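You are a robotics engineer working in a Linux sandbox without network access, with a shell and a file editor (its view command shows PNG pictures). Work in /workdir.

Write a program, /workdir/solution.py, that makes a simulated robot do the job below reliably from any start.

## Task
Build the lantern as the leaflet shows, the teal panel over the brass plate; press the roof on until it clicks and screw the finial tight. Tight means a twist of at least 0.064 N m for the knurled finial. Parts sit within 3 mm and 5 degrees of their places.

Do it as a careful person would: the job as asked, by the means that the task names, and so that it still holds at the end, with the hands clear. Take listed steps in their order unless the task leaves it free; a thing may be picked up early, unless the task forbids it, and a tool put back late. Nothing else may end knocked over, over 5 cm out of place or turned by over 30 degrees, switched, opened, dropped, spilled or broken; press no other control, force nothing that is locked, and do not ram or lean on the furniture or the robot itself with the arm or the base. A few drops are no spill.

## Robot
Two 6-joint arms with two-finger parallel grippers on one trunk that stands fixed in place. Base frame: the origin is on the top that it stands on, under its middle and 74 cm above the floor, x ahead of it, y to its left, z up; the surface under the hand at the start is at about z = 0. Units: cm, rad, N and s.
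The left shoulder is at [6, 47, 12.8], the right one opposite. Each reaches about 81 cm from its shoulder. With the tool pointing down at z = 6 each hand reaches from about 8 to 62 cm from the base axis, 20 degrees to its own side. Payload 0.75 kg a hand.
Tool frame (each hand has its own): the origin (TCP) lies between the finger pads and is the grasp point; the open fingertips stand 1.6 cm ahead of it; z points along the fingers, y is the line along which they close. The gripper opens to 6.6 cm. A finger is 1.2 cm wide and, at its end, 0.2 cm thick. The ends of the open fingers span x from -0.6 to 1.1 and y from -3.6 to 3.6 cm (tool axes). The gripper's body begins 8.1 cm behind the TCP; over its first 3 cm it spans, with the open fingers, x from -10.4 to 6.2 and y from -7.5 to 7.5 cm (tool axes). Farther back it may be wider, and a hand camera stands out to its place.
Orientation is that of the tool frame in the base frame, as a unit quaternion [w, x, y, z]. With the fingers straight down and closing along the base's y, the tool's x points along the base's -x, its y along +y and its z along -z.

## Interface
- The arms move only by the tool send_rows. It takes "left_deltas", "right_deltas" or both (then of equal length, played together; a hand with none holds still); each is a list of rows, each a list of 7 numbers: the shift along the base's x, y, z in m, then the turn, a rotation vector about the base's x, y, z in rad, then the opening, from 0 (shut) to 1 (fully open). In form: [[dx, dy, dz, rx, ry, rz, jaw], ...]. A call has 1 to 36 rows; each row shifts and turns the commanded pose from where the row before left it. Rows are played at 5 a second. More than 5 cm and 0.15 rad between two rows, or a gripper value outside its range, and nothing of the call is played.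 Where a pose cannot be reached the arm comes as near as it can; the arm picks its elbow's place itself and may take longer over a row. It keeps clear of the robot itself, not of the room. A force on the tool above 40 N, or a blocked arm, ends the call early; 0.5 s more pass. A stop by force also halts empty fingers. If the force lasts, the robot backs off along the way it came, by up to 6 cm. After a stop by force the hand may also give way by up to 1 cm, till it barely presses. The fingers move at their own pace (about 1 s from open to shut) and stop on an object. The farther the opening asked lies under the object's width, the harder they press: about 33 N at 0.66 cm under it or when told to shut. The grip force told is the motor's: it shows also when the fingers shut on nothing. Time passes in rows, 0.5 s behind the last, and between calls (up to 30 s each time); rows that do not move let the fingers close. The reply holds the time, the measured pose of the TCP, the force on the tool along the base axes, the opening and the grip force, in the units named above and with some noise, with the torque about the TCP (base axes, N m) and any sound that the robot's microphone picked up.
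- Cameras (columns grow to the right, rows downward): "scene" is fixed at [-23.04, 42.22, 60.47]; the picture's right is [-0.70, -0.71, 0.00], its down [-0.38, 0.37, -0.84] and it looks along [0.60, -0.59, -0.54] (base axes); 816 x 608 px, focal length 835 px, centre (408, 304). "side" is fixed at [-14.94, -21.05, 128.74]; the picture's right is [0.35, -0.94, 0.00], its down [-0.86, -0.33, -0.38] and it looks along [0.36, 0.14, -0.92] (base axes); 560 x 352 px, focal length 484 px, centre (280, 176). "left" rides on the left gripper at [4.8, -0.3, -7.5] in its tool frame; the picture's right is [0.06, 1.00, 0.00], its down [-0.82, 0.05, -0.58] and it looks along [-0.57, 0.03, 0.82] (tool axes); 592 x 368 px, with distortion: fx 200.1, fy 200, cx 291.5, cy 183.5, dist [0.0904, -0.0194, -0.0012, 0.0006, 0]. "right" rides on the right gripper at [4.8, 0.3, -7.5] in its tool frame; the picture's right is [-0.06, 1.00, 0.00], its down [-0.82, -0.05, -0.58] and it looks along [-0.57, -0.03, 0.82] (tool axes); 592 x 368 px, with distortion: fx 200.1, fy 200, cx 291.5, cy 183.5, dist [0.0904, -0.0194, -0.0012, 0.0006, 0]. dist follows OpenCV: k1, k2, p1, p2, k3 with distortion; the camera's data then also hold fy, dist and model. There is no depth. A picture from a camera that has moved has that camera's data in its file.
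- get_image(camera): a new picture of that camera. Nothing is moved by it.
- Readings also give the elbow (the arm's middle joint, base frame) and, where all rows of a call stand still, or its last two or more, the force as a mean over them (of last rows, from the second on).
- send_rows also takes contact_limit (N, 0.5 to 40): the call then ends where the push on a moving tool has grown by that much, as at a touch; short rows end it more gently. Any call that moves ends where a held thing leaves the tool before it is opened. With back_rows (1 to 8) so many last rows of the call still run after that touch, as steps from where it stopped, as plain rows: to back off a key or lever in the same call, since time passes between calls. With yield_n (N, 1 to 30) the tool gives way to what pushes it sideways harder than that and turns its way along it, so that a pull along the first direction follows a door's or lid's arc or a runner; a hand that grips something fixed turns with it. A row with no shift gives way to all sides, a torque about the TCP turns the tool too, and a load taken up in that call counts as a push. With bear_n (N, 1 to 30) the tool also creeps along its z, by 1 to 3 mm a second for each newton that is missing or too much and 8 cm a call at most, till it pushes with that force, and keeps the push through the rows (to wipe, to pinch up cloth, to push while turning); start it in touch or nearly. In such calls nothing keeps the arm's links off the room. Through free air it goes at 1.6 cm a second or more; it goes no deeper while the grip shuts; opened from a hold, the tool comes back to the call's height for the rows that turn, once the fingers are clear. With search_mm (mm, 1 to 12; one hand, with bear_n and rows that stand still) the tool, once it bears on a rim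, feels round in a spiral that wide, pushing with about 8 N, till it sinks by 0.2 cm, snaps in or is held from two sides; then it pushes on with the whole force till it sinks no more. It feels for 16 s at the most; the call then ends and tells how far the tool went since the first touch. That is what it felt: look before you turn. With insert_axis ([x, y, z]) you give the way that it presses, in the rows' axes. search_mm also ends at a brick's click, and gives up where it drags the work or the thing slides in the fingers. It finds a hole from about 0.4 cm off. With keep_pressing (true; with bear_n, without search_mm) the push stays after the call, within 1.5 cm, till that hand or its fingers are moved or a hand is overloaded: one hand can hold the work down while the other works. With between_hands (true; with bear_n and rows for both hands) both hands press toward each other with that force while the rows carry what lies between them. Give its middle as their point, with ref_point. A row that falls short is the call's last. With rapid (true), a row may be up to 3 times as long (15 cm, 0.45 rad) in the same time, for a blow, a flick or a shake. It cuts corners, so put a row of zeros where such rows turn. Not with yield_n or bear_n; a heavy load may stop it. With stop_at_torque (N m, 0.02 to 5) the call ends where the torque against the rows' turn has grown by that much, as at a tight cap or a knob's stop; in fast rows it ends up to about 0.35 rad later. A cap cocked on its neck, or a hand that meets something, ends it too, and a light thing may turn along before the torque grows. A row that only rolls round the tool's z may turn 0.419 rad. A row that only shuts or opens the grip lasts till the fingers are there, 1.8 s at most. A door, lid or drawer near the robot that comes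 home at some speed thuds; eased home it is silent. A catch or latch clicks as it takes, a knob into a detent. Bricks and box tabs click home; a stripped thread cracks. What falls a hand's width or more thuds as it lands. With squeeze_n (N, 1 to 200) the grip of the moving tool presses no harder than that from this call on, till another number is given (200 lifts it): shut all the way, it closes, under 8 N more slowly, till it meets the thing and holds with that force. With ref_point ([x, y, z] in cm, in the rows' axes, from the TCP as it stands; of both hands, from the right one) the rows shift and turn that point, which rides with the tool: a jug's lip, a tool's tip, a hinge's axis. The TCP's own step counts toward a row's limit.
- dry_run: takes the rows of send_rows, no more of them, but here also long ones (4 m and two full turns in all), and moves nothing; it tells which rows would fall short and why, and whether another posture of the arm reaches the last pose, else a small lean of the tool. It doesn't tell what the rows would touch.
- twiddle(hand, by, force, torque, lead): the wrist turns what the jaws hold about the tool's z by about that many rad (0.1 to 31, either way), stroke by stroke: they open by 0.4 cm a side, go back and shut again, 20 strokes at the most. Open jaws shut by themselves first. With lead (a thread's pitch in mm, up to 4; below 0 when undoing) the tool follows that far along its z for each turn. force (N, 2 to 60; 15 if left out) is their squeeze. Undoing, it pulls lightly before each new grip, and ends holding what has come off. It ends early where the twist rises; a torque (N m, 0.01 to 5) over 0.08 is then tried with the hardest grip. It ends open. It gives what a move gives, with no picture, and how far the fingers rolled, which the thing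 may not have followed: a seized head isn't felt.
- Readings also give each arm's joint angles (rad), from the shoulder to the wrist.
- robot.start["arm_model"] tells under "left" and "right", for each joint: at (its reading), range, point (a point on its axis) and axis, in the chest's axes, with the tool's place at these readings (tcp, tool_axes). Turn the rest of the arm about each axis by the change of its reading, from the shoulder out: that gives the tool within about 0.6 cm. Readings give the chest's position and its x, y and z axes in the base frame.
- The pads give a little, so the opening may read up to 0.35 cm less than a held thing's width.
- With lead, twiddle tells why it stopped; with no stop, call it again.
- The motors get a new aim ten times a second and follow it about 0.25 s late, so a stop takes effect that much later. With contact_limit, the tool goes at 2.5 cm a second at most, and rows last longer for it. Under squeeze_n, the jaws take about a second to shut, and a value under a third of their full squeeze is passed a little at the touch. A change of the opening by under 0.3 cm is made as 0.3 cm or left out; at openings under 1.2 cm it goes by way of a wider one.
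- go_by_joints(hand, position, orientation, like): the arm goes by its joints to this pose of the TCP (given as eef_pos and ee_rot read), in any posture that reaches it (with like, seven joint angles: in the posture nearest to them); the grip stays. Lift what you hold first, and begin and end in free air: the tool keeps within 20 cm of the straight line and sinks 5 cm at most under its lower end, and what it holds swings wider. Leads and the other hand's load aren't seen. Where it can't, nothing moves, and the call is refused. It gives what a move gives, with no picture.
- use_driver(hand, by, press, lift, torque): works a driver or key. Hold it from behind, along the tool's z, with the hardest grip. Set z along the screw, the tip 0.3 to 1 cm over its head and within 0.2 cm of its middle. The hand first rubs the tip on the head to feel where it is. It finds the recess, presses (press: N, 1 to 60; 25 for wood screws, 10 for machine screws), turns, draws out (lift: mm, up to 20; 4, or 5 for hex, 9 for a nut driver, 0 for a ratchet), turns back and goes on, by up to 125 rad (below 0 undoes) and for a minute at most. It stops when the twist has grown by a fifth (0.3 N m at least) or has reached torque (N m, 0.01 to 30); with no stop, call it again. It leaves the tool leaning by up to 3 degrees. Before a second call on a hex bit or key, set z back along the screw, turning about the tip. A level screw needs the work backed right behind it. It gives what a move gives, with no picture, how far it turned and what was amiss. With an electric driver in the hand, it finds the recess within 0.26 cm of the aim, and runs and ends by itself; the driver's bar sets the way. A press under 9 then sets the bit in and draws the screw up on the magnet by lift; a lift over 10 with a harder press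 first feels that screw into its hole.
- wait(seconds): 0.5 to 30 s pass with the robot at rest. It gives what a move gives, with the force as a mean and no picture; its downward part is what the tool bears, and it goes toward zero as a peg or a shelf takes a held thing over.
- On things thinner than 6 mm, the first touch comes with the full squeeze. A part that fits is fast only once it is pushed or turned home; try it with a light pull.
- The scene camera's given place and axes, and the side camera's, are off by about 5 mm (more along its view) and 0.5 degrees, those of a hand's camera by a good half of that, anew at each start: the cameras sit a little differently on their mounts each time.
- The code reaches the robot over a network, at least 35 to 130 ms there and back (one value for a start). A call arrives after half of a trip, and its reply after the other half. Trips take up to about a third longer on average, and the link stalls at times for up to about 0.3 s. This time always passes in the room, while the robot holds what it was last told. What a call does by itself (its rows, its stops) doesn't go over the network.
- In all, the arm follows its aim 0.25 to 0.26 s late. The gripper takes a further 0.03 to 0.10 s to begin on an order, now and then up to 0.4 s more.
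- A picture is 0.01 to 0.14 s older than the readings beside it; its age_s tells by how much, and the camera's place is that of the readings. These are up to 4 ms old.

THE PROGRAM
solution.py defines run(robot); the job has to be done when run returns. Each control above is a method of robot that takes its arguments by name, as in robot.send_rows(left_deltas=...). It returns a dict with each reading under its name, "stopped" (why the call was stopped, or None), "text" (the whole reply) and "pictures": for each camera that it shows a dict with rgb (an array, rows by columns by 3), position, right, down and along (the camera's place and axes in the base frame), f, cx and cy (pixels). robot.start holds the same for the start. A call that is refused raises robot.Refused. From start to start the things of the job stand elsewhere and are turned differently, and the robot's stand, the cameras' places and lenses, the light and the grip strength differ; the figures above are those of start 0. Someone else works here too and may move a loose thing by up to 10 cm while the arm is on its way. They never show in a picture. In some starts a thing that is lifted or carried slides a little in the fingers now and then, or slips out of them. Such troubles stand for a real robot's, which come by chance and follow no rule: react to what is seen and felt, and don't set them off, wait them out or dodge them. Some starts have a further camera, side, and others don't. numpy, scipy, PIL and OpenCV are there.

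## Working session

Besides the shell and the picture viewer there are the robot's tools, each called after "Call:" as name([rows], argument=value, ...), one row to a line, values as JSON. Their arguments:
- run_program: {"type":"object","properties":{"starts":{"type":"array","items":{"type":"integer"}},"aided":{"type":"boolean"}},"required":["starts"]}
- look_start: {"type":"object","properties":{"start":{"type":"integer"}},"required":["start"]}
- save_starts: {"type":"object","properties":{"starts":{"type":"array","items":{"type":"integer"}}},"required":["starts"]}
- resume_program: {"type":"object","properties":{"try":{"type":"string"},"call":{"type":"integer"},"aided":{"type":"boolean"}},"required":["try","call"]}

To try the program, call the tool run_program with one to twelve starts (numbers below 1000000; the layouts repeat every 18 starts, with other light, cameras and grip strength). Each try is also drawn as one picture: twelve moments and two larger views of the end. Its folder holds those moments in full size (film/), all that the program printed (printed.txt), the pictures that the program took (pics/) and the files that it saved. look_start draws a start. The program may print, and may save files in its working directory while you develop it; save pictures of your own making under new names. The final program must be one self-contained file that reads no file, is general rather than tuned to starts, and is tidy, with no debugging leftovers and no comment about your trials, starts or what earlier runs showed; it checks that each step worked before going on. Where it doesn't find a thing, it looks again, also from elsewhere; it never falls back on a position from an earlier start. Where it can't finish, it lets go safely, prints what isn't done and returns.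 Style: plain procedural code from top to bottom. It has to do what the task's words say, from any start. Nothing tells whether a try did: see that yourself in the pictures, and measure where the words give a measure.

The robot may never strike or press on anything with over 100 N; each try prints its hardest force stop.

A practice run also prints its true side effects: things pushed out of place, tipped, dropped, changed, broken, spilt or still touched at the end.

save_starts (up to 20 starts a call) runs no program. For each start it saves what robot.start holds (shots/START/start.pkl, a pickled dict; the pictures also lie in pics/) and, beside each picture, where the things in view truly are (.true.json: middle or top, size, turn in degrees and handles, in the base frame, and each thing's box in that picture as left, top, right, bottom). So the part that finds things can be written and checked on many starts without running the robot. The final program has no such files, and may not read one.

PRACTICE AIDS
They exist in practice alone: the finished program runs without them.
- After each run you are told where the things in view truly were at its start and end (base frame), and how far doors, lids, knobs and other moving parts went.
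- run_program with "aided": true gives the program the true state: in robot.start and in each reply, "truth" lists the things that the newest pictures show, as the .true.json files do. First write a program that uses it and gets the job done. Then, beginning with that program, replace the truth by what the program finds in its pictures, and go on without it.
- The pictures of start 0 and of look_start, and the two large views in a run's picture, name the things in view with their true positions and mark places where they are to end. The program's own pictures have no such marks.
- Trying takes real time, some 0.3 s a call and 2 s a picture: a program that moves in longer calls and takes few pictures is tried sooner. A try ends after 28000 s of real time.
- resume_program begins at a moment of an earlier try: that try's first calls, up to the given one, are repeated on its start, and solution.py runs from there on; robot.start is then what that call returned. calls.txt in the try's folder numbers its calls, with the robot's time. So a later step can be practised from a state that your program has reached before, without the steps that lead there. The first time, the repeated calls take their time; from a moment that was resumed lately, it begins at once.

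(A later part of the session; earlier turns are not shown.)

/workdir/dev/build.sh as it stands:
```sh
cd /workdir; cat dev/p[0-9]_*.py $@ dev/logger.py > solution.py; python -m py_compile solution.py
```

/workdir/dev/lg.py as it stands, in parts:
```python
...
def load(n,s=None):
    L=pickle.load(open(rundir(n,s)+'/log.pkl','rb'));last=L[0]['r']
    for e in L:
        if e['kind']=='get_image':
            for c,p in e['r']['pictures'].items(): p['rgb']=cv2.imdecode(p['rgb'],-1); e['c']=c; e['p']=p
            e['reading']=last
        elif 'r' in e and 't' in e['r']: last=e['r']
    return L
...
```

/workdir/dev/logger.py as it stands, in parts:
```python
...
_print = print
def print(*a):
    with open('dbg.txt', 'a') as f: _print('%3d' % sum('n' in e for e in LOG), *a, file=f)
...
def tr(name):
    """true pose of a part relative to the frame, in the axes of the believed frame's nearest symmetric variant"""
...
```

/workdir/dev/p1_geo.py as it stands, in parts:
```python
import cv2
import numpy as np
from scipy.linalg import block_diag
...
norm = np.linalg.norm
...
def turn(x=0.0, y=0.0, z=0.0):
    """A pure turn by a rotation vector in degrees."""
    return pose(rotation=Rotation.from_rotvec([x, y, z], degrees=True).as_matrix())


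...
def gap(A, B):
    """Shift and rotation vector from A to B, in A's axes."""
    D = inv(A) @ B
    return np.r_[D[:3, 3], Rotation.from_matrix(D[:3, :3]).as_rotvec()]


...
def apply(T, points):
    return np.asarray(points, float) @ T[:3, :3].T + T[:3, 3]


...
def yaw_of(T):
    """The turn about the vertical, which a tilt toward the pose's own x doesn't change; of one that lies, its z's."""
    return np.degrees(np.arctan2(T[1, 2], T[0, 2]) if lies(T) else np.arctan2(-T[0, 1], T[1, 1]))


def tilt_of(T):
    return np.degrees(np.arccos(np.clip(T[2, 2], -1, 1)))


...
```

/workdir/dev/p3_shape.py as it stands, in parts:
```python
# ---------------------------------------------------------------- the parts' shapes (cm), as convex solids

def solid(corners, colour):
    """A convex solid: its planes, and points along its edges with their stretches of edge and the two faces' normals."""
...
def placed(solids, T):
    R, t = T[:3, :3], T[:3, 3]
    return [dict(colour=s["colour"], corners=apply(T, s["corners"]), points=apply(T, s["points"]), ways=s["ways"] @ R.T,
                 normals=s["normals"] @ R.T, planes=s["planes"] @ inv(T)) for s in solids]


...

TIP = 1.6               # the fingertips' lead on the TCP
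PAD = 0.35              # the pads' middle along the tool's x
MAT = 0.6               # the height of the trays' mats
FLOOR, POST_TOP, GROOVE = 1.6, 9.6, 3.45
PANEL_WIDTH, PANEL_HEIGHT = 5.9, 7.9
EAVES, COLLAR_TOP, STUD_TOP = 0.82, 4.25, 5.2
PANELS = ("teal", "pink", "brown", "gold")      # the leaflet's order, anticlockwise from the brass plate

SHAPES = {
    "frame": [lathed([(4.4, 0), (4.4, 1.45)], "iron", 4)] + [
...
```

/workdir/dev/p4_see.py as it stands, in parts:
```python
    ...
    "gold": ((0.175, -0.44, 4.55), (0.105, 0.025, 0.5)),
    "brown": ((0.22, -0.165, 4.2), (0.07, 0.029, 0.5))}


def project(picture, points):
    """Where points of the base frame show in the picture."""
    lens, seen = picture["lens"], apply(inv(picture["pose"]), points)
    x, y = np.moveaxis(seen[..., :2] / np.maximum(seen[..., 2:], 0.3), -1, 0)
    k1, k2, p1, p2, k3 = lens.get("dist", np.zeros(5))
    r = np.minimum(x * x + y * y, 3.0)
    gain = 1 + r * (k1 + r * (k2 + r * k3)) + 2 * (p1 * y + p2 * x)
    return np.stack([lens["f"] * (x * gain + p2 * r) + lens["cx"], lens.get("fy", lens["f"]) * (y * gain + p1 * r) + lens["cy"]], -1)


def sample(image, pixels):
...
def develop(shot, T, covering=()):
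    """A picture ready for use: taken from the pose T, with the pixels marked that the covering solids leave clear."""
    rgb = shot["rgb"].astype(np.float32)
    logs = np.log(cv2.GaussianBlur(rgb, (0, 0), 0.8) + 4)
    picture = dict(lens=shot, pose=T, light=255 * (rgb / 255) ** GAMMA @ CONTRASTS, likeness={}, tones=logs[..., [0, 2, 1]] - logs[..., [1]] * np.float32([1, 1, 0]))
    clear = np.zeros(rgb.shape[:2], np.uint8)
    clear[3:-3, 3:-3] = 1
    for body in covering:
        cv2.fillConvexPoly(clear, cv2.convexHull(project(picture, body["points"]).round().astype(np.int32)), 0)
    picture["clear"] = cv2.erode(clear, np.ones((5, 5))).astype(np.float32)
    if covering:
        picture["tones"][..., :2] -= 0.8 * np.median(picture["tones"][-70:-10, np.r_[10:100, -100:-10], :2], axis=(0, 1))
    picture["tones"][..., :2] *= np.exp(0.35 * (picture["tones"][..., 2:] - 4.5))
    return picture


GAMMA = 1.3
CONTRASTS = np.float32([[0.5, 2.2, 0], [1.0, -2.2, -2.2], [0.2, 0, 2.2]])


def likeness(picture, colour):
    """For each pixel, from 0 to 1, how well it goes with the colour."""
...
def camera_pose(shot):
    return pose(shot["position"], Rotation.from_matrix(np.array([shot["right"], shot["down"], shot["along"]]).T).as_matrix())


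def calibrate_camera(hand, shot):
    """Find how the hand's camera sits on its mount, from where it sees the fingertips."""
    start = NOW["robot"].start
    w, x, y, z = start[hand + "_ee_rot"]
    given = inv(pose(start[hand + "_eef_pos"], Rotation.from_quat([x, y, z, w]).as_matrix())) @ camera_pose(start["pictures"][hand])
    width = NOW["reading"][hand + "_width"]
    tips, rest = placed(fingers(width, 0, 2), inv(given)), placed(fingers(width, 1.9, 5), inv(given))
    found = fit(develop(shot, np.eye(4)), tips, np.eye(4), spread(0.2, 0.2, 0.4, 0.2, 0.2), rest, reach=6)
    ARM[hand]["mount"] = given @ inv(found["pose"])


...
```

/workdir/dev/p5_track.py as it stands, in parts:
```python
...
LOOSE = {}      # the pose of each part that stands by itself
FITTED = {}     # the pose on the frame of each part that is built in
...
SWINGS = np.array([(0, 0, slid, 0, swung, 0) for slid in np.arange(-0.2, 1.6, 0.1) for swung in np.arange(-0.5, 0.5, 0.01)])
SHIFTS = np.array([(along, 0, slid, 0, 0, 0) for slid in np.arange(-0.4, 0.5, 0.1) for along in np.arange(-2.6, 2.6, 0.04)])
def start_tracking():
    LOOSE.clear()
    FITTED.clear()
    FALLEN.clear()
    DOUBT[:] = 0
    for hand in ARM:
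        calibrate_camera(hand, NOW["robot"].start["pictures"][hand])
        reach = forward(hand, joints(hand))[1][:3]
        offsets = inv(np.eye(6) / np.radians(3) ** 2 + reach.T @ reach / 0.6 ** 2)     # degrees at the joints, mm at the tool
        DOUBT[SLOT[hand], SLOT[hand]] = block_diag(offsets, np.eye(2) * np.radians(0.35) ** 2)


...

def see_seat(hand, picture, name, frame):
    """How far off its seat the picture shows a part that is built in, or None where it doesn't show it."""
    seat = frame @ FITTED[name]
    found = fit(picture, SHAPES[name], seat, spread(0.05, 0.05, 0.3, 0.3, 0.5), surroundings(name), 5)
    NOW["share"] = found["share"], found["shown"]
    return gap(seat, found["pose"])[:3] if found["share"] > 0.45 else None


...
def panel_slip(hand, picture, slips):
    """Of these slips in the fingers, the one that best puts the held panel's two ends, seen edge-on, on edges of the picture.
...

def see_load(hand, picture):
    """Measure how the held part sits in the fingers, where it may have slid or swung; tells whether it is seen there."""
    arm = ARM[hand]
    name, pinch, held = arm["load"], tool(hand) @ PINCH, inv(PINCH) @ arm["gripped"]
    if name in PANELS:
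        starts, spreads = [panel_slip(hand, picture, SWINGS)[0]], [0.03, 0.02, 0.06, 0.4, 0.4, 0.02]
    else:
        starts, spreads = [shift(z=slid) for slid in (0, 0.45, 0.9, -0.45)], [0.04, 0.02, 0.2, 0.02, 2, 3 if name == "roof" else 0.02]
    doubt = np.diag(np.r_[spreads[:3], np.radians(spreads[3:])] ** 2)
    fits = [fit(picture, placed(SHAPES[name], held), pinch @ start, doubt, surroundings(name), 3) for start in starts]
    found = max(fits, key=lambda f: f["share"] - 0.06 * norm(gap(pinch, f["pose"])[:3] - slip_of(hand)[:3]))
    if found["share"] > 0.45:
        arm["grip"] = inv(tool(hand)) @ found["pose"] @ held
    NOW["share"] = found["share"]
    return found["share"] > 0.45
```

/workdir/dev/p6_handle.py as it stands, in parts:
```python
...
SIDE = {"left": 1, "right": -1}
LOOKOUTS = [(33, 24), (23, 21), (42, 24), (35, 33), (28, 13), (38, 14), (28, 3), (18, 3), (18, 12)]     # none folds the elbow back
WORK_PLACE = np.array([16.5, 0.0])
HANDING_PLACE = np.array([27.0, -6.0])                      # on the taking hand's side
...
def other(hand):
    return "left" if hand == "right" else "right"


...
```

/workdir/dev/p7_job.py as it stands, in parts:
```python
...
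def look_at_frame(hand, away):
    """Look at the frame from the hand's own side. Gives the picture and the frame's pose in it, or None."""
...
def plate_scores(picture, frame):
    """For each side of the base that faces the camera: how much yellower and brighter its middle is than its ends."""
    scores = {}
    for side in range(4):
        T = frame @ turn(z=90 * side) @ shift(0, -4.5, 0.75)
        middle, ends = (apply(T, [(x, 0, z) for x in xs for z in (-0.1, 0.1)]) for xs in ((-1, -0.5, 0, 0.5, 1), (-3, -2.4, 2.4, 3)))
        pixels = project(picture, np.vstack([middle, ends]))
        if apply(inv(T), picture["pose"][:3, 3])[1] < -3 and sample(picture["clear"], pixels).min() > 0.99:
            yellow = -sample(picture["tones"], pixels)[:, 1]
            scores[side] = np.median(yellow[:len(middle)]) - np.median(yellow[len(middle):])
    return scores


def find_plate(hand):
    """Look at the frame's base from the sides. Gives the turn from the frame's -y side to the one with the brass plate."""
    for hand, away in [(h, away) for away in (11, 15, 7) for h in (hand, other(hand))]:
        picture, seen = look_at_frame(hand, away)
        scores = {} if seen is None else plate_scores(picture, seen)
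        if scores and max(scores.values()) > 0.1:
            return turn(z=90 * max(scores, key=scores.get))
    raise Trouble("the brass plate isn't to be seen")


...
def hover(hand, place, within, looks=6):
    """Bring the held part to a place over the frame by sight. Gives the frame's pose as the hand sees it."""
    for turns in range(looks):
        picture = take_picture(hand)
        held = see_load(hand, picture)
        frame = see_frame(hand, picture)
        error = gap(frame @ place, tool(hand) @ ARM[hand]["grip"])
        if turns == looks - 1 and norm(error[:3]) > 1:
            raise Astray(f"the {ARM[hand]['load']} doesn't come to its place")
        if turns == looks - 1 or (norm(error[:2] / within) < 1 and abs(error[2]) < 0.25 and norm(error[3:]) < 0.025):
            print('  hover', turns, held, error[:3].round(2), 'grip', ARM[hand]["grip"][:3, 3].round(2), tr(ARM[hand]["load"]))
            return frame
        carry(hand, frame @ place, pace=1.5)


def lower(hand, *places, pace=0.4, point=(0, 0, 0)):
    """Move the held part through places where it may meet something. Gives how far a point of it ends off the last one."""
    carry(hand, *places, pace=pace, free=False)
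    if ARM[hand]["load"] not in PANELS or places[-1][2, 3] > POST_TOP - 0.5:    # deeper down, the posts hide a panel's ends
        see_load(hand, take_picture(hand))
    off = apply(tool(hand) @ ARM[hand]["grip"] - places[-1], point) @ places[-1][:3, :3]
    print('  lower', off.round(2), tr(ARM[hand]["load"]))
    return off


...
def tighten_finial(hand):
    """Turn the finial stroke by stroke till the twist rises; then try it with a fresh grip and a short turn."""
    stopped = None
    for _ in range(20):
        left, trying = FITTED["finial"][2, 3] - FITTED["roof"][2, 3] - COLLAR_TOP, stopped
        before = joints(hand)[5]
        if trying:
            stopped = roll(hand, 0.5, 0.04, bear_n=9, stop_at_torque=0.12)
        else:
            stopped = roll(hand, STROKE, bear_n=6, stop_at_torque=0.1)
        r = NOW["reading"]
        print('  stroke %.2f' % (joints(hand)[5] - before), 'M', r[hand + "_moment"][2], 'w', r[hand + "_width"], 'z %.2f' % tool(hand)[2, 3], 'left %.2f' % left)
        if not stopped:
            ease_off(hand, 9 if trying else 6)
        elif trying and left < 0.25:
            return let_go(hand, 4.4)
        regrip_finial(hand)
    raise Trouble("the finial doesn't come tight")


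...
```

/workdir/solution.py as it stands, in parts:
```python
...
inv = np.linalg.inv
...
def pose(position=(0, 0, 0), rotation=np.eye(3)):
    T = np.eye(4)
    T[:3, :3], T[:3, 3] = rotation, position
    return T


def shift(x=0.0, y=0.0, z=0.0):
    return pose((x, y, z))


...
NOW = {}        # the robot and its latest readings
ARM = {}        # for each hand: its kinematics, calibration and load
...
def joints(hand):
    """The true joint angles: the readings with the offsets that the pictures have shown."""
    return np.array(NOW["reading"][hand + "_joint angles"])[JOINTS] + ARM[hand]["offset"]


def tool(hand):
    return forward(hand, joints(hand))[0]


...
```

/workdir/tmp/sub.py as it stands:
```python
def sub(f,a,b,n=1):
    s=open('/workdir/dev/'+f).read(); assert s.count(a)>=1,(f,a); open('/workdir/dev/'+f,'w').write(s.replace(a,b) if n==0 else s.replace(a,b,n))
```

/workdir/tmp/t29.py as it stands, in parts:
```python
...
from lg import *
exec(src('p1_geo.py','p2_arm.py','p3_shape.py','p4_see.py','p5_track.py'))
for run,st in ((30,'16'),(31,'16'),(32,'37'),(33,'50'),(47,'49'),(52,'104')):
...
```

Call:
resume_program(try="061_start111", call=121)

```text
start 111: the program ran to its end; ended at 403 s after 110 calls; force stops 0; side effects: none; picture: runs/062_start111/film.png
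truly, at the start (base frame, cm): lantern frame middle [32.4, 1.4, 4.8], turned 88.0 degrees; teal lantern panel middle [37.1, 24.1, 4.5], turned -92.0 degrees; pink lantern panel middle [26.8, 24.5, 4.5], turned -92.0 degrees; brown lantern panel middle [41.8, 23.9, 4.5], turned -92.0 degrees; gold lantern panel middle [31.8, 24.3, 4.5], turned -92.0 degrees; battery candle middle [30.0, -17.1, 3.9], turned -91.0 degrees; lantern roof middle [39.9, -24.3, 3.2], turned -91.0 degrees; knurled finial middle [29.3, -26.1, 2.1], turned -91.0 degrees; panel tray middle [34.5, 24.2, 0.9], turned -92.0 degrees; lantern tray middle [35.4, -23.2, 0.6], turned -91.0 degrees; fretwork lantern leaflet middle [61.1, 14.3, 13.3], turned -91.0 degrees
truly, at the end (base frame, cm): lantern frame middle [24.4, -1.9, 4.8], turned 45.0 degrees; teal lantern panel middle [26.8, -4.3, 5.6], turned 45.0 degrees; pink lantern panel middle [26.9, 0.6, 5.6], turned -45.0 degrees; brown lantern panel middle [41.8, 23.9, 4.5], turned -92.0 degrees; gold lantern panel middle [31.8, 24.3, 4.5], turned -92.0 degrees; battery candle middle [24.4, -1.8, 5.0], turned -39.0 degrees; lantern roof middle [13.5, -20.9, 2.6], turned 0.0 degrees; knurled finial middle [29.3, -26.1, 2.1], turned -91.0 degrees; panel tray middle [34.5, 24.2, 0.9], turned -92.0 degrees; lantern tray middle [35.4, -23.2, 0.6], turned -91.0 degrees; fretwork lantern leaflet middle [61.1, 14.3, 13.3], turned -91.0 degrees; pink t-shirt middle [31.5, 60.7, 2.2], its own corners (two of the hem, then the upper outer ends) [[33.8, 55.6, 0.3], [30.9, 61.1, 0.2], [37.7, 63.9, 0.1], [20.0, 56.3, 0.2]], the middle of its top edge [28.0, 65.2, 0.2], 22% lying open
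the frame can't be gripped
real 158 s, cpu 21 s
```

```bash
cd /workdir && wc -l runs/061_start111/calls.txt; sed -n '228,232p' runs/061_start111/calls.txt | cut -c1-120
```

```text
252 runs/061_start111/calls.txt
228 384.5 s send_rows
229 388.2 s send_rows
230 388.3 s get_image
231 392.9 s send_rows
232 396.6 s send_rows
```

Call:
resume_program(try="061_start111", call=230)

```text
start 111: the program ran to its end; ended at 718 s after 172 calls; force stops 0; side effects: none; picture: runs/063_start111/film.png
truly, at the start (base frame, cm): lantern frame middle [32.4, 1.4, 4.8], turned 88.0 degrees; teal lantern panel middle [37.1, 24.1, 4.5], turned -92.0 degrees; pink lantern panel middle [26.8, 24.5, 4.5], turned -92.0 degrees; brown lantern panel middle [41.8, 23.9, 4.5], turned -92.0 degrees; gold lantern panel middle [31.8, 24.3, 4.5], turned -92.0 degrees; battery candle middle [30.0, -17.1, 3.9], turned -91.0 degrees; lantern roof middle [39.9, -24.3, 3.2], turned -91.0 degrees; knurled finial middle [29.3, -26.1, 2.1], turned -91.0 degrees; panel tray middle [34.5, 24.2, 0.9], turned -92.0 degrees; lantern tray middle [35.4, -23.2, 0.6], turned -91.0 degrees; fretwork lantern leaflet middle [61.1, 14.3, 13.3], turned -91.0 degrees
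truly, at the end (base frame, cm): lantern frame middle [16.5, 0.2, 4.8], turned 26.0 degrees; teal lantern panel middle [18.0, -2.9, 5.6], turned 26.0 degrees; pink lantern panel middle [19.6, 1.7, 5.6], turned -64.0 degrees; brown lantern panel middle [15.0, 3.3, 5.6], turned 26.0 degrees; gold lantern panel middle [13.4, -1.3, 5.6], turned -64.0 degrees; battery candle middle [16.5, 0.2, 5.0], turned -59.0 degrees; lantern roof middle [16.5, 0.2, 11.6], turned -64.0 degrees; knurled finial middle [16.5, 0.2, 14.9], turned 113.0 degrees; panel tray middle [34.5, 24.2, 0.9], turned -92.0 degrees; lantern tray middle [35.4, -23.2, 0.6], turned -91.0 degrees; fretwork lantern leaflet middle [61.1, 14.3, 13.3], turned -91.0 degrees; pink t-shirt middle [31.5, 60.7, 2.2], its own corners (two of the hem, then the upper outer ends) [[33.8, 55.6, 0.3], [30.9, 61.1, 0.2], [37.7, 63.9, 0.1], [20.0, 56.3, 0.2]], the middle of its top edge [28.0, 65.2, 0.2], 22% lying open
real 249 s, cpu 15 s
```

```bash
cd /workdir; ls shots | tr '\n' ' '; ls shots/1 shots/1/pics; python - <<'E'
import json,glob
f=sorted(glob.glob('shots/1/pics/*scene*true.json'))[0]
d=json.load(open(f))
t=[x for x in (d if isinstance(d,list) else d.get('things',d)) if 'leaflet' in str(x)]
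print(t)
E
```

```text
0 1 10 11 12 13 14 15 16 17 2 3 4 5 6 7 8 9 shots/1:
pics
start.pkl

shots/1/pics:
000_left.json
000_left.png
000_left.true.json
000_right.json
000_right.png
000_right.true.json
000_scene.json
000_scene.png
000_scene.true.json
000_side.json
000_side.png
000_side.true.json
[{'name': 'fretwork lantern leaflet', 'centre': [60.5, -0.8, 13.3], 'size': [42.0, 19.3, 26.5], 'yaw': -92.0, 'tilt': 0, 'foot_top_z': [0.0, 26.5], 'box': [86, 82, 318, 397]}]
```

```bash
cd /workdir && cat > tmp/leaf.py <<'E'
import json,cv2,numpy as np
ims=[]
for s in range(18):
    best=None
    for cam in ('scene',):
        c=json.load(open(f'shots/{s}/pics/000_{cam}.json')); d=json.load(open(f'shots/{s}/pics/000_{cam}.true.json'))
        t=[x for x in (d if isinstance(d,list) else d.get('things',d)) if 'leaflet' in x['name']]
        if not t: continue
        t=t[0]; im=cv2.imread(f'shots/{s}/pics/000_{cam}.png')
        a=np.radians(t['yaw']); ex=np.array([np.cos(a),np.sin(a),0]); ey=np.array([-np.sin(a),np.cos(a),0])
        C=np.array(t['centre']); 
        P=np.array([C+ex*u*21+ey*v*7.5+[0,0,v*13.2] for u,v in ((-1,1),(1,1),(1,-1),(-1,-1))])
        R=np.array([c['right'],c['down'],c['along']]); q=(P-c['position'])@R.T
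        px=q[:,:2]/q[:,2:]*c['f']+[c['cx'],c['cy']]
        W,H=330,230
        M=cv2.getPerspectiveTransform(px.astype(np.float32),np.float32([[0,0],[W,0],[W,H],[0,H]]))
        o=cv2.warpPerspective(im,M,(W,H),flags=cv2.INTER_CUBIC); cv2.putText(o,str(s),(3,18),0,0.6,(0,0,255),2); ims.append(o)
while len(ims)%4: ims.append(np.zeros_like(ims[0]))
cv2.imwrite('tmp/a.png',np.vstack([np.hstack(ims[i:i+4]) for i in range(0,len(ims),4)]))
E
python tmp/leaf.py
```

```text
(no output)
```

View /workdir/tmp/a.png

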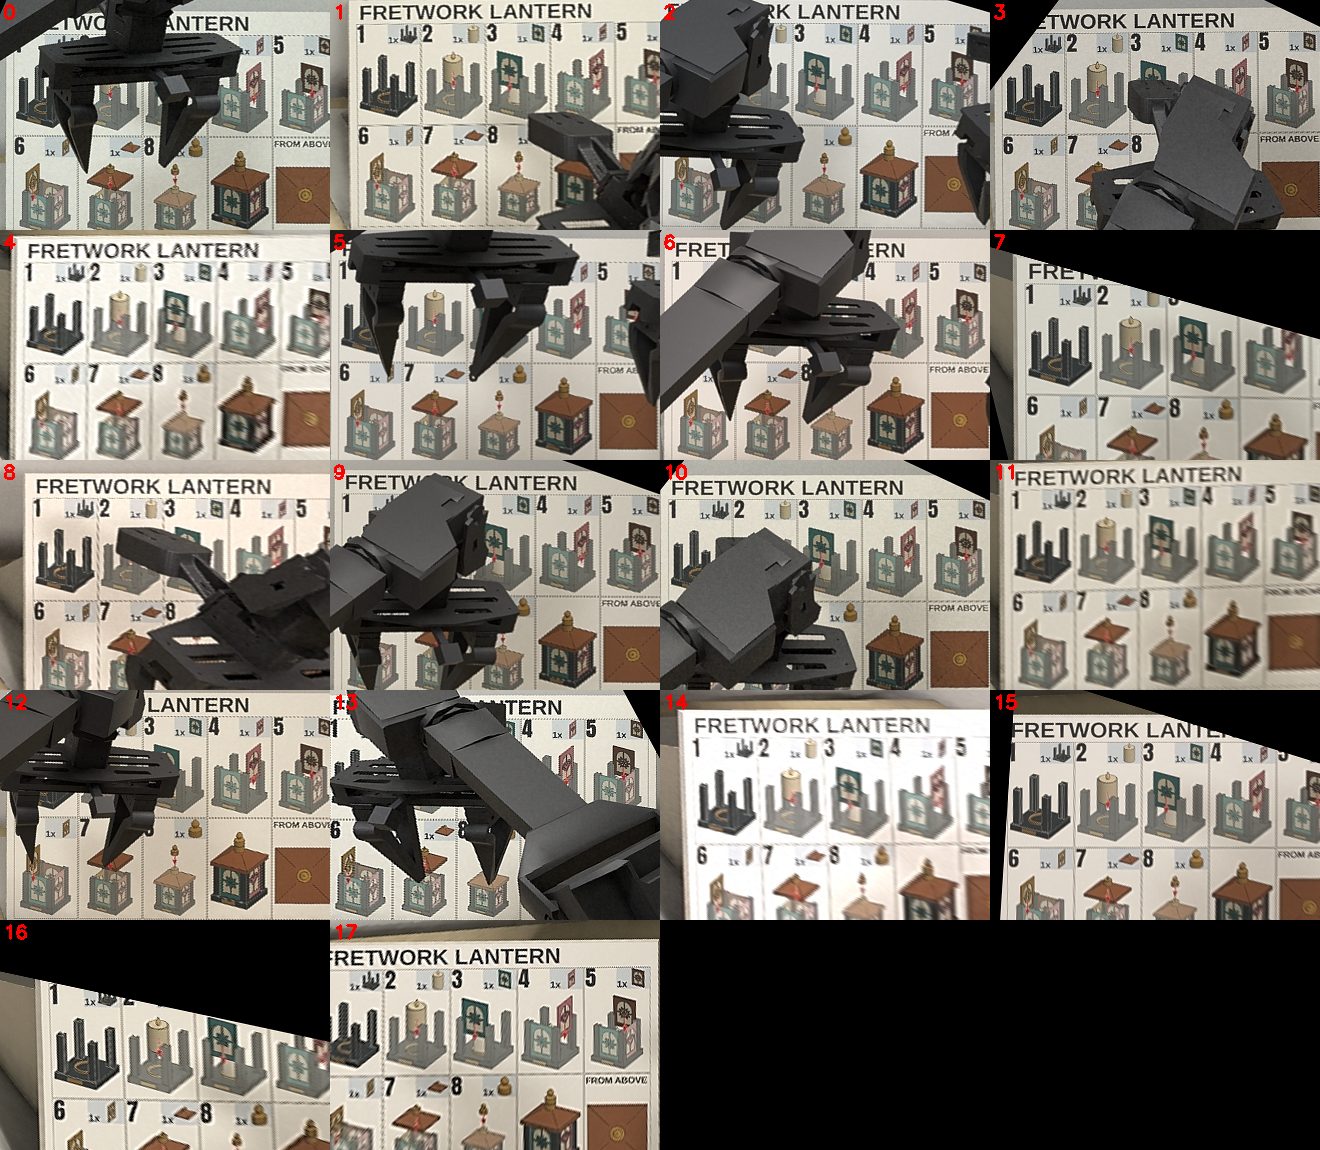

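```bash
cd /workdir; rm -rf dev_bak_1400; cp -r dev dev_bak_1400; ls runs/052_start105; cat tmp/an.sh; cat tmp/sub.py; grep -n "print\|share\"\] =\|dev=" dev/p*.py | cut -c1-110; grep -l "\['dev'\]\|\"dev\"" tmp/*.py dev/*.py
```

```text
calls.txt
dbg.txt
film
film.png
log.pkl
pics
printed.txt
solution.py
# anomalies of a batch
for f in runs/$(printf %03d $1)_start*/dbg.txt; do echo "== $f sq:$(grep -c squared $f) lower:$(grep -c ' lower' $f) strokes:$(grep -c stroke $f) $(grep pressed $f | cut -c7- | tr '\n' ' ') $(grep stroke $f | tail -2 | cut -c14-27 | tr '\n' ' ')"; grep "stopped\|heard\|leant\|lost\|slipped\|isn't\|doesn't\|found at\|None\|False\|fallen\|Trace" $f | grep -v "heard: snap\|torque\|twist" | cut -c1-170 | head -${2:-6}; done
def sub(f,a,b,n=1):
    s=open('/workdir/dev/'+f).read(); assert s.count(a)>=1,(f,a); open('/workdir/dev/'+f,'w').write(s.replace(a,b) if n==0 else s.replace(a,b,n))
dev/p4_see.py:133:    return dict(pose=T, share=(trust > 0.55) @ lengths / lengths.sum(), shown=shown, length=
dev/p5_track.py:173:    NOW["share"] = found["share"], found["shown"]
dev/p5_track.py:214:    NOW["share"] = found["share"]
dev/p6_handle.py:205:        print(name, 'off', off[:3].round(2), 'width', NOW["reading"][hand + "_width"])
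dev/p6_handle.py:263:    print('  tipped', world_gap(goal, tool(hand)).round(2), tilt_of(goal @ turn(y=180)))
dev/p6_handle.py:313:        print('  squared', slip[:3, 3].round(2), 'score %.2f' % score, arm["grip"][:3, 3]
dev/p7_job.py:31:            print(slip)
dev/p7_job.py:37:        print('frame at', LOOSE["frame"][:3, 3].round(2), yaw_of(LOOSE["frame"]).round(1))
dev/p7_job.py:50:    print('frame found at', LOOSE["frame"][:3, 3].round(2), yaw_of(LOOSE["frame"]).round(1))
dev/p7_job.py:82:        print('frame lost')
dev/p7_job.py:102:            print('  hover', turns, held, error[:3].round(2), 'grip', ARM[hand]["grip"][:3, 
dev/p7_job.py:113:    print('  lower', off.round(2), tr(ARM[hand]["load"]))
dev/p7_job.py:134:        print('  left', name, None if off is None else off.round(2), np.round(NOW["share"], 
dev/p7_job.py:227:            print('  pressed', force, NOW["heard"])
dev/p7_job.py:283:    print('  regrip', turns, 'z %.2f' % FITTED["finial"][2, 3], np.round(NOW["share"], 2), t
dev/p7_job.py:302:        print('  stroke %.2f' % (joints(hand)[5] - before), 'M', r[hand + "_moment"][2], 'w'
dev/p7_job.py:338:    print('  fallen', LOOSE[name][:3, 3].round(2), tilt_of(LOOSE[name]), yaw_of(LOOSE[name])
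dev/p7_job.py:359:            print(trouble)
dev/p7_job.py:370:            print(f"The {arm['load']} isn't set down: {trouble}.")
dev/p7_job.py:376:            print(f"The {hand} hand isn't drawn back: {trouble}.")
dev/p7_job.py:391:        _print("The lantern is built.")
dev/p7_job.py:394:        _print(f"Stopped: {trouble}. Not done: {', '.join(missing + ['tightening the finial'
tmp/f1.py
tmp/t14.py
tmp/t16.py
tmp/t5.py
tmp/t9.py
dev/dbg.py
```

```bash
cd /workdir && cat runs/052_start105/dbg.txt | head -40
```

```text
 16 frame off [-0.03  0.11 -0.14] width 1.35
 23 frame at [16.46 -0.08 -0.01] -45.3
 34 candle off [0.06 0.01 0.06] width 3.64
 39   hover 1 True [ 0.02 -0.   -0.06] grip [ 0.39 -0.    4.41] 
 45   hover 2 True [-0.06 -0.03 -0.25] grip [ 0.37 -0.01  4.4 ] 
 47   lower [ 0.11 -0.01  0.12] 
 50   left candle [0.03 0.06 0.15] [0.92 1.  ] 
 59 teal off [-0.06 -0.04 -0.03] width 0.18
 66   hover 2 True [-0.07 -0.05  0.22] grip [0.32 0.   6.58] 
 68   lower [-0.32  0.32  0.37] 
 77   hover 3 True [-0.   -0.08  0.01] grip [ 0.31 -0.01  6.57] 
 79   lower [ 0.05 -0.07  0.07] 
 83   lower [ 0.03  0.02 -0.05] 
 88   left teal [ 0.   -0.04  0.01] [1.   0.32] 
 95 pink off [-0.12  0.08  0.05] width 0.18
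100   hover 1 True [-0.01 -0.   -0.05] grip [ 0.26 -0.01  6.87] 
102   lower [-0.05  0.02 -0.02] 
106   lower [-0.07 -0.07 -0.03] 
112   left pink [ 0.   -0.04 -0.03] [1.   0.33] 
118 brown off [ 0.02 -0.03  0.08] width 0.18
127 frame lost
127 the frame isn't where it was
130 frame found at [16.7   0.23 -0.  ] -46.1
141   hover 4 True [-0.14  0.01  0.14] grip [0.41 0.01 6.69] 
143   lower [-0.04 -0.15 -0.02] 
147   lower [ 0.05 -0.03 -0.25] 
152   left brown [ 0.   -0.04  0.  ] [1.   0.33] 
163 gold off [ 0.01 -0.08 -0.04] width 0.18
176   hover 5 True [-0.06  0.1  -0.  ] grip [0.3  0.   6.67] 
178   lower [-0.05  0.08 -0.08] 
182   lower [0.09 0.07 0.34] 
188   left gold [ 0.   -0.04  0.01] [1.   0.33] 
198 roof off [-0.06  0.06 -0.04] width 2.08
203   hover 1 True [-0.01 -0.09 -0.12] grip [0.24 0.01 4.4 ] 
208   lower [ 0.1  -0.01  0.13] 
210    [call 210: heard: snap]
210   pressed 26 snap
224 finial off [ 0.    0.06 -0.09] width 2.08
232   hover 2 True [-0.01 -0.07  0.15] grip [ 0.1  -0.01  1.67] 
234   lower [-0.01 -0.12  0.08] 
```

```bash
cd /workdir && cat > tmp/moved.py <<'E'
import sys,glob,pickle,numpy as np
for run in sys.argv[1:]:
  for d in sorted(glob.glob(f'runs/{int(run):03d}_start*')):
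    try: L=pickle.load(open(d+'/log.pkl','rb'))
    except Exception: continue
    last={}; held=set(); out=[]
    for e in L:
        if 'state' not in e: continue
        st=e['state']
        for a in st['ARM'].values():
            if a['load']: last.pop(a['load'],None); held.add(a['load'])
        loads=[a['load'] for a in st['ARM'].values()]
        for k,T in st['LOOSE'].items():
            if k in loads: continue
            if k in last and np.linalg.norm(T[:2,3]-last[k])>2.5: out.append((e['n'],k,last[k].round(1).tolist(),T[:2,3].round(1).tolist()))
            last[k]=T[:2,3].copy()
    out=[o for o in out if not (o[1]=='frame' and abs(o[3][0]-16.5)<1.5 and o[0]<35)]
    if out: print(d,out[:4])
E
python tmp/moved.py 29 32 33 52
```

```text
runs/032_start36 [(182, 'roof', [37.6, -35.2], [37.3, -29.0])]
runs/032_start44 [(27, 'candle', [27.6, -18.1], [24.7, -18.3])]
runs/032_start45 [(266, 'finial', [27.1, -37.7], [27.0, -29.7])]
runs/032_start46 [(179, 'roof', [36.2, -34.6], [37.2, -28.1])]
runs/032_start47 [(4, 'frame', [33.7, -4.9], [38.8, -7.0])]
runs/033_start48 [(205, 'finial', [27.0, -32.3], [26.2, -29.8])]
runs/033_start52 [(4, 'frame', [30.4, -1.6], [30.9, -8.2])]
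runs/033_start62 [(162, 'roof', [38.6, -23.2], [34.9, -18.2])]
runs/052_start103 [(189, 'roof', [33.5, -17.2], [37.3, -21.3]), (195, 'roof', [37.3, -21.3], [32.8, -13.2])]
runs/052_start104 [(164, 'teal', [14.0, 2.5], [16.2, 21.9])]
runs/052_start107 [(31, 'candle', [28.9, -23.0], [37.1, -19.8])]
runs/052_start109 [(24, 'candle', [28.8, -18.9], [31.3, -17.1])]
runs/052_start111 [(27, 'candle', [29.2, -17.6], [36.1, -16.1])]
```

```bash
cd /workdir && python - <<'E'
import re
exec(open('tmp/sub.py').read())
def drop(f,*keys):
    L=open('dev/'+f).read().split('\n')
    for k in keys:
        hit=[l for l in L if l.strip().startswith(k)]; assert len(hit)==1,(f,k,len(hit)); L.remove(hit[0])
    open('dev/'+f,'w').write('\n'.join(L))
drop('p5_track.py','NOW["share"] = found["share"], found','NOW["share"] = found["share"]')
drop('p6_handle.py',"print(name, 'off'","print('  tipped'","print('  squared'")
drop('p7_job.py',"print('frame at'","print('frame found at'","print('frame lost'","print('  hover'","print('  lower'","print('  left'","print('  pressed'","print('  regrip'","print('  stroke","print('  fallen'",'before = joints(hand)[5]','r = NOW["reading"]')
s=open('dev/p4_see.py').read(); s=re.sub(r', dev=\(points.*\)\n',')\n',s); open('dev/p4_see.py','w').write(s)
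sub('p7_job.py','        held = see_load(hand, picture)\n','        see_load(hand, picture)\n')
sub('p7_job.py','            print(slip)\n','            print(f"Looking for the frame anew: {slip}.")\n')
sub('p7_job.py','            print(trouble)\n','            print(f"Beginning the step anew: {trouble}.")\n')
sub('p7_job.py','_print(','print(',0)
sub('p7_job.py','''    off = apply(tool(hand) @ ARM[hand]["grip"] - places[-1], point) @ places[-1][:3, :3]
    return off
''','''    return apply(tool(hand) @ ARM[hand]["grip"] - places[-1], point) @ places[-1][:3, :3]
''')
sub('p7_job.py','''def find_plate(hand):
    """Look at the frame's base from the sides. Gives the turn from the frame's -y side to the one with the brass plate."""
    for hand, away in [(h, away) for away in (11, 15, 7) for h in (hand, other(hand))]:
        picture, seen = look_at_frame(hand, away)
        scores = {} if seen is None else plate_scores(picture, seen)
        if scores and max(scores.values()) > 0.1:
            return turn(z=90 * max(scores, key=scores.get))
''','''def find_plate(first_hand):
    """Look at the frame's base from the sides. Gives the turn from the frame's -y side to the one with the brass plate."""
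    for away in (11, 15, 7):
        for hand in (first_hand, other(first_hand)):
            picture, seen = look_at_frame(hand, away)
            scores = {} if seen is None else plate_scores(picture, seen)
            if scores and max(scores.values()) > 0.1:
                return turn(z=90 * max(scores, key=scores.get))
''')
# constants before their use
sub('p4_see.py','''GAMMA = 1.3
CONTRASTS = np.float32([[0.5, 2.2, 0], [1.0, -2.2, -2.2], [0.2, 0, 2.2]])


''','')
sub('p4_see.py','''    "brown": ((0.22, -0.165, 4.2), (0.07, 0.029, 0.5))}
''','''    "brown": ((0.22, -0.165, 4.2), (0.07, 0.029, 0.5))}
GAMMA = 1.3
CONTRASTS = np.float32([[0.5, 2.2, 0], [1.0, -2.2, -2.2], [0.2, 0, 2.2]])      # brightness, red - green, blue - green
''')
sub('p4_see.py','''    picture = dict(lens=shot, pose=T, light=255 * (rgb / 255) ** GAMMA @ CONTRASTS, likeness={}, tones=logs[..., [0, 2, 1]] - logs[..., [1]] * np.float32([1, 1, 0]))
''','''    picture = dict(lens=shot, pose=T, likeness={}, light=255 * (rgb / 255) ** GAMMA @ CONTRASTS,
                   tones=logs[..., [0, 2, 1]] - logs[..., [1]] * np.float32([1, 1, 0]))
''')
sub('p4_see.py','''    if covering:
        picture["tones"][..., :2] -=''','''    if covering:        # the black fingers in the lower corners show the colour cast
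        picture["tones"][..., :2] -=''')
consts='''TIP = 1.6               # the fingertips' lead on the TCP
PAD = 0.35              # the pads' middle along the tool's x
MAT = 0.6               # the height of the trays' mats
FLOOR, POST_TOP, GROOVE = 1.6, 9.6, 3.45
PANEL_WIDTH, PANEL_HEIGHT = 5.9, 7.9
EAVES, COLLAR_TOP, STUD_TOP = 0.82, 4.25, 5.2
PANELS = ("teal", "pink", "brown", "gold")      # the leaflet's order, anticlockwise from the brass plate

'''
sub('p3_shape.py',consts,'')
sub('p3_shape.py','as convex solids\n\n','as convex solids\n\n'+consts.replace('3.45\n','3.45        # the frame: its floor, its posts, and its grooves\' distance from the axis\n').replace('4.25, 5.2\n','4.25, 5.2   # the roof: heights over its lower edge\n')+'\n')
sub('p1_geo.py','import cv2\n','''"""Build the fretwork lantern: candle, teal, pink, brown and gold panels, roof, finial.

The parts are found by fitting their outlines to the hand cameras' pictures; the same fits tell how far the joints'
readings are off. The frame is first stood where both arms reach it. Lengths are in cm, in the base frame.
"""
import cv2
''')
E
cat >> dev/logger.py <<'E'
def _trace(fname, show):
    f = globals()[fname]
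    def g(*a, **k):
        r = f(*a, **k)
        t = show(r, *a, **k)
        if t: print(*t)
        return r
    g.__name__ = fname; globals()[fname] = g
def _caller(): return [f.name for f in _tb.extract_stack()]
def _w(h): return NOW['reading'][h + '_width']
_fr = lambda: (LOOSE['frame'][:3, 3].round(2), yaw_of(LOOSE['frame']).round(1))
_trace('grip_part', lambda r, h, n: (n, 'gripped' if r else 'missed', h, _w(h)))
_trace('hover', lambda r, h, place, *a: ('  hover', gap(r @ place, tool(h) @ ARM[h]['grip'])[:3].round(2), 'grip', ARM[h]['grip'][:3, 3].round(2), tr(ARM[h]['load'])))
_trace('lower', lambda r, h, *a, **k: ('  lower', r.round(2), tr(ARM[h]['load'])))
_trace('see_seat', lambda r, h, p, n, f: 'leave' in _caller() and ('  left', n, None if r is None else r.round(2), tr(n)))
_trace('see_load', lambda r, h, p: not r and ('  load unseen',))
_trace('see', lambda r, h, p, n: r is None and 'see_frame' in _caller() and ('frame lost',))
_trace('set_frame', lambda r, *a: ('frame at', *_fr()))
_trace('fetch_frame', lambda r, *a: ('frame found at', *_fr()))
_trace('panel_slip', lambda r, h, p, s: s is SHIFTS and ('  squared', r[0][:3, 3].round(2), 'score %.2f' % r[1]))
_trace('roll', lambda r, h, *a, **k: 'stop_at_torque' in k and ('  stroke', 'stop' if r else 'free', 'M', NOW['reading'][h + '_moment'][2], 'w', _w(h), 'left %.2f' % (FITTED['finial'][2, 3] - FITTED['roof'][2, 3] - COLLAR_TOP)))
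_trace('ease_off', lambda r, h, f: f >= 20 and ('  pressed', f, NOW['heard']))
_trace('recover', lambda r, h, n: ('  fallen', n, LOOSE[n][:3, 3].round(2), tilt_of(LOOSE[n]).round(), yaw_of(LOOSE[n]).round()))
E
sed -i "s/^def print(\*a):/def print(*a):\n    if str(a[0]).startswith(('The ', 'Stopped')): _print(*a)/" dev/logger.py
sed -i 's/\\|fallen\\|Trace/\\|fallen\\|unseen\\|anew\\|Trace/' tmp/an.sh
cat > dev/final.sh <<'E'
cd /workdir; cat dev/p[0-9]_*.py > solution.py; python -m py_compile solution.py
E
sh dev/final.sh; python -m pyflakes solution.py 2>&1 | head; awk 'length>130{print FILENAME": "FNR": "length}' dev/p*.py; wc -l solution.py; tail -c 300 solution.py | cat -A | tail -4; for f in dev/p*.py; do head -3 $f | cat -A | cut -c1-50 | tr '\n' ' '; tail -2 $f | cat -A | cut -c1-30 | tr '\n' ' '; echo; done
```

```text
python3.13: No module named pyflakes
dev/p4_see.py: 25: 133
dev/p4_see.py: 148: 132
dev/p5_track.py: 207: 134
dev/p6_handle.py: 4: 131
dev/p7_job.py: 58: 133
1452 solution.py
    except (Trouble, robot.Refused) as trouble:$
        missing = [f"fitting the {name}" for name in ("candle", *PANELS, "roof", "finial") if name not in FITTED]$
        print(f"Stopped: {trouble}. Not done: {', '.join(missing + ['tightening the finial'])}.")$
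    clear_hands()$
"""Build the fretwork lantern: candle, teal, pink, $ The parts are found by fitting their outlines to t $ $ 
# ------------------------------------------------ $ JOINTS = [0, 1, 3, 4, 5, 6]$ $ $ 
# ------------------------------------------------ $ TIP = 1.6               # the fingertips' lead on  $ $ 
# ------------------------------------------------ $ # Each colour's tone (log of red / green, of blue  $ $ 
# ------------------------------------------------ $ LOOSE = {}      # the pose of each part that stand $ $ 
# ------------------------------------------------ $ SIDE = {"left": 1, "right": -1}$     note_place(name, standing)     raise Astray(f"the {name}  
# ------------------------------------------------ $ LIGHT_GRIP = 2.0        # N: a panel can swivel in         print(f"Stopped: {trou     clear_hands()$ 
```

```bash
cd /workdir && python - <<'E'
exec(open('tmp/sub.py').read())
sub('p4_see.py','''    return np.stack([lens["f"] * (x * gain + p2 * r) + lens["cx"], lens.get("fy", lens["f"]) * (y * gain + p1 * r) + lens["cy"]], -1)
''','''    return np.stack([lens["f"] * (x * gain + p2 * r) + lens["cx"],
                     lens.get("fy", lens["f"]) * (y * gain + p1 * r) + lens["cy"]], -1)
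''')
sub('p4_see.py','''    given = inv(pose(start[hand + "_eef_pos"], Rotation.from_quat([x, y, z, w]).as_matrix())) @ camera_pose(start["pictures"][hand])
''','''    read = pose(start[hand + "_eef_pos"], Rotation.from_quat([x, y, z, w]).as_matrix())
    given = inv(read) @ camera_pose(shot)
''')
sub('p4_see.py','''def calibrate_camera(hand, shot):
    """Find how the hand's camera sits on its mount, from where it sees the fingertips."""
    start = NOW["robot"].start
''','''def calibrate_camera(hand):
    """Find how the hand's camera sits on its mount, from where it sees the fingertips at the start."""
    start = NOW["robot"].start
    shot = start["pictures"][hand]
''')
sub('p5_track.py','calibrate_camera(hand, NOW["robot"].start["pictures"][hand])','calibrate_camera(hand)')
sub('p5_track.py','''        starts, spreads = [shift(z=slid) for slid in (0, 0.45, 0.9, -0.45)], [0.04, 0.02, 0.2, 0.02, 2, 3 if name == "roof" else 0.02]
''','''        starts = [shift(z=slid) for slid in (0, 0.45, 0.9, -0.45)]
        spreads = [0.04, 0.02, 0.2, 0.02, 2, 3 if name == "roof" else 0.02]
''')
sub('p5_track.py','''        starts, spreads = [panel_slip(hand, picture, SWINGS)[0]], [0.03, 0.02, 0.06, 0.4, 0.4, 0.02]
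''','''        starts = [panel_slip(hand, picture, SWINGS)[0]]
        spreads = [0.03, 0.02, 0.06, 0.4, 0.4, 0.02]
''')
sub('p6_handle.py','''LOOKOUTS = [(33, 24), (23, 21), (42, 24), (35, 33), (28, 13), (38, 14), (28, 3), (18, 3), (18, 12)]     # none folds the elbow back
''','''# Places that together overlook the hand's half of the table; none of them folds the elbow back.
LOOKOUTS = [(33, 24), (23, 21), (42, 24), (35, 33), (28, 13), (38, 14), (28, 3), (18, 3), (18, 12)]
''')
sub('p7_job.py','''        middle, ends = (apply(T, [(x, 0, z) for x in xs for z in (-0.1, 0.1)]) for xs in ((-1, -0.5, 0, 0.5, 1), (-3, -2.4, 2.4, 3)))
''','''        middle = apply(T, [(x, 0, z) for x in (-1, -0.5, 0, 0.5, 1) for z in (-0.1, 0.1)])
        ends = apply(T, [(x, 0, z) for x in (-3, -2.4, 2.4, 3) for z in (-0.1, 0.1)])
''')
s=open('dev/p6_handle.py').read().rstrip('\n')+'\n\n\n'; open('dev/p6_handle.py','w').write(s)
E
sh dev/final.sh; cat > tmp/unused.py <<'E'
import ast,re
src=open('solution.py').read(); t=ast.parse(src)
names=[n.id for n in ast.walk(t) if isinstance(n,ast.Name) and isinstance(n.ctx,ast.Load)]
top=[]
for n in t.body:
    if isinstance(n,(ast.FunctionDef,ast.ClassDef)): top.append(n.name)
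    elif isinstance(n,ast.Assign): top+=[x.id for tg in n.targets for x in ast.walk(tg) if isinstance(x,ast.Name)]
    elif isinstance(n,(ast.Import,ast.ImportFrom)): top+=[a.asname or a.name for a in n.names]
print('unused top',[x for x in top if x not in names])
import builtins
for f in t.body:
    if isinstance(f,ast.FunctionDef):
        st={n.id for n in ast.walk(f) if isinstance(n,ast.Name) and isinstance(n.ctx,ast.Store)}|{a.arg for a in ast.walk(f) if isinstance(a,ast.arg)}|{n.name for n in ast.walk(f) if isinstance(n,(ast.FunctionDef,ast.ExceptHandler)) and n is not f and n.name}
        ld={n.id for n in ast.walk(f) if isinstance(n,ast.Name) and isinstance(n.ctx,ast.Load)}
        if st-ld-{'_'}: print(f.name,'unused',st-ld-{'_'})
        und=ld-st-set(top)-set(dir(builtins))
        if und: print(f.name,'undefined',und)
        sh=st&set(top)
        if sh: print(f.name,'shadows',sh)
E
python tmp/unused.py; sh dev/build.sh; rm -rf dev_bak_1400; cp -r dev dev_bak_1400
```

```text
unused top ['run']
placed unused {'t'}
see_seat unused {'hand'}
```

```bash
cd /workdir && python - <<'E'
exec(open('tmp/sub.py').read())
sub('p3_shape.py','    R, t = T[:3, :3], T[:3, 3]\n','    R = T[:3, :3]\n')
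sub('p5_track.py','def see_seat(hand, picture,','def see_seat(picture,')
sub('p7_job.py','see_seat(hand, picture,','see_seat(picture,',0)
sub('logger.py',"lambda r, h, p, n, f: 'leave'","lambda r, p, n, f: 'leave'")
E
sh dev/final.sh; python tmp/unused.py; sh dev/build.sh
```

```text
unused top ['run']
```

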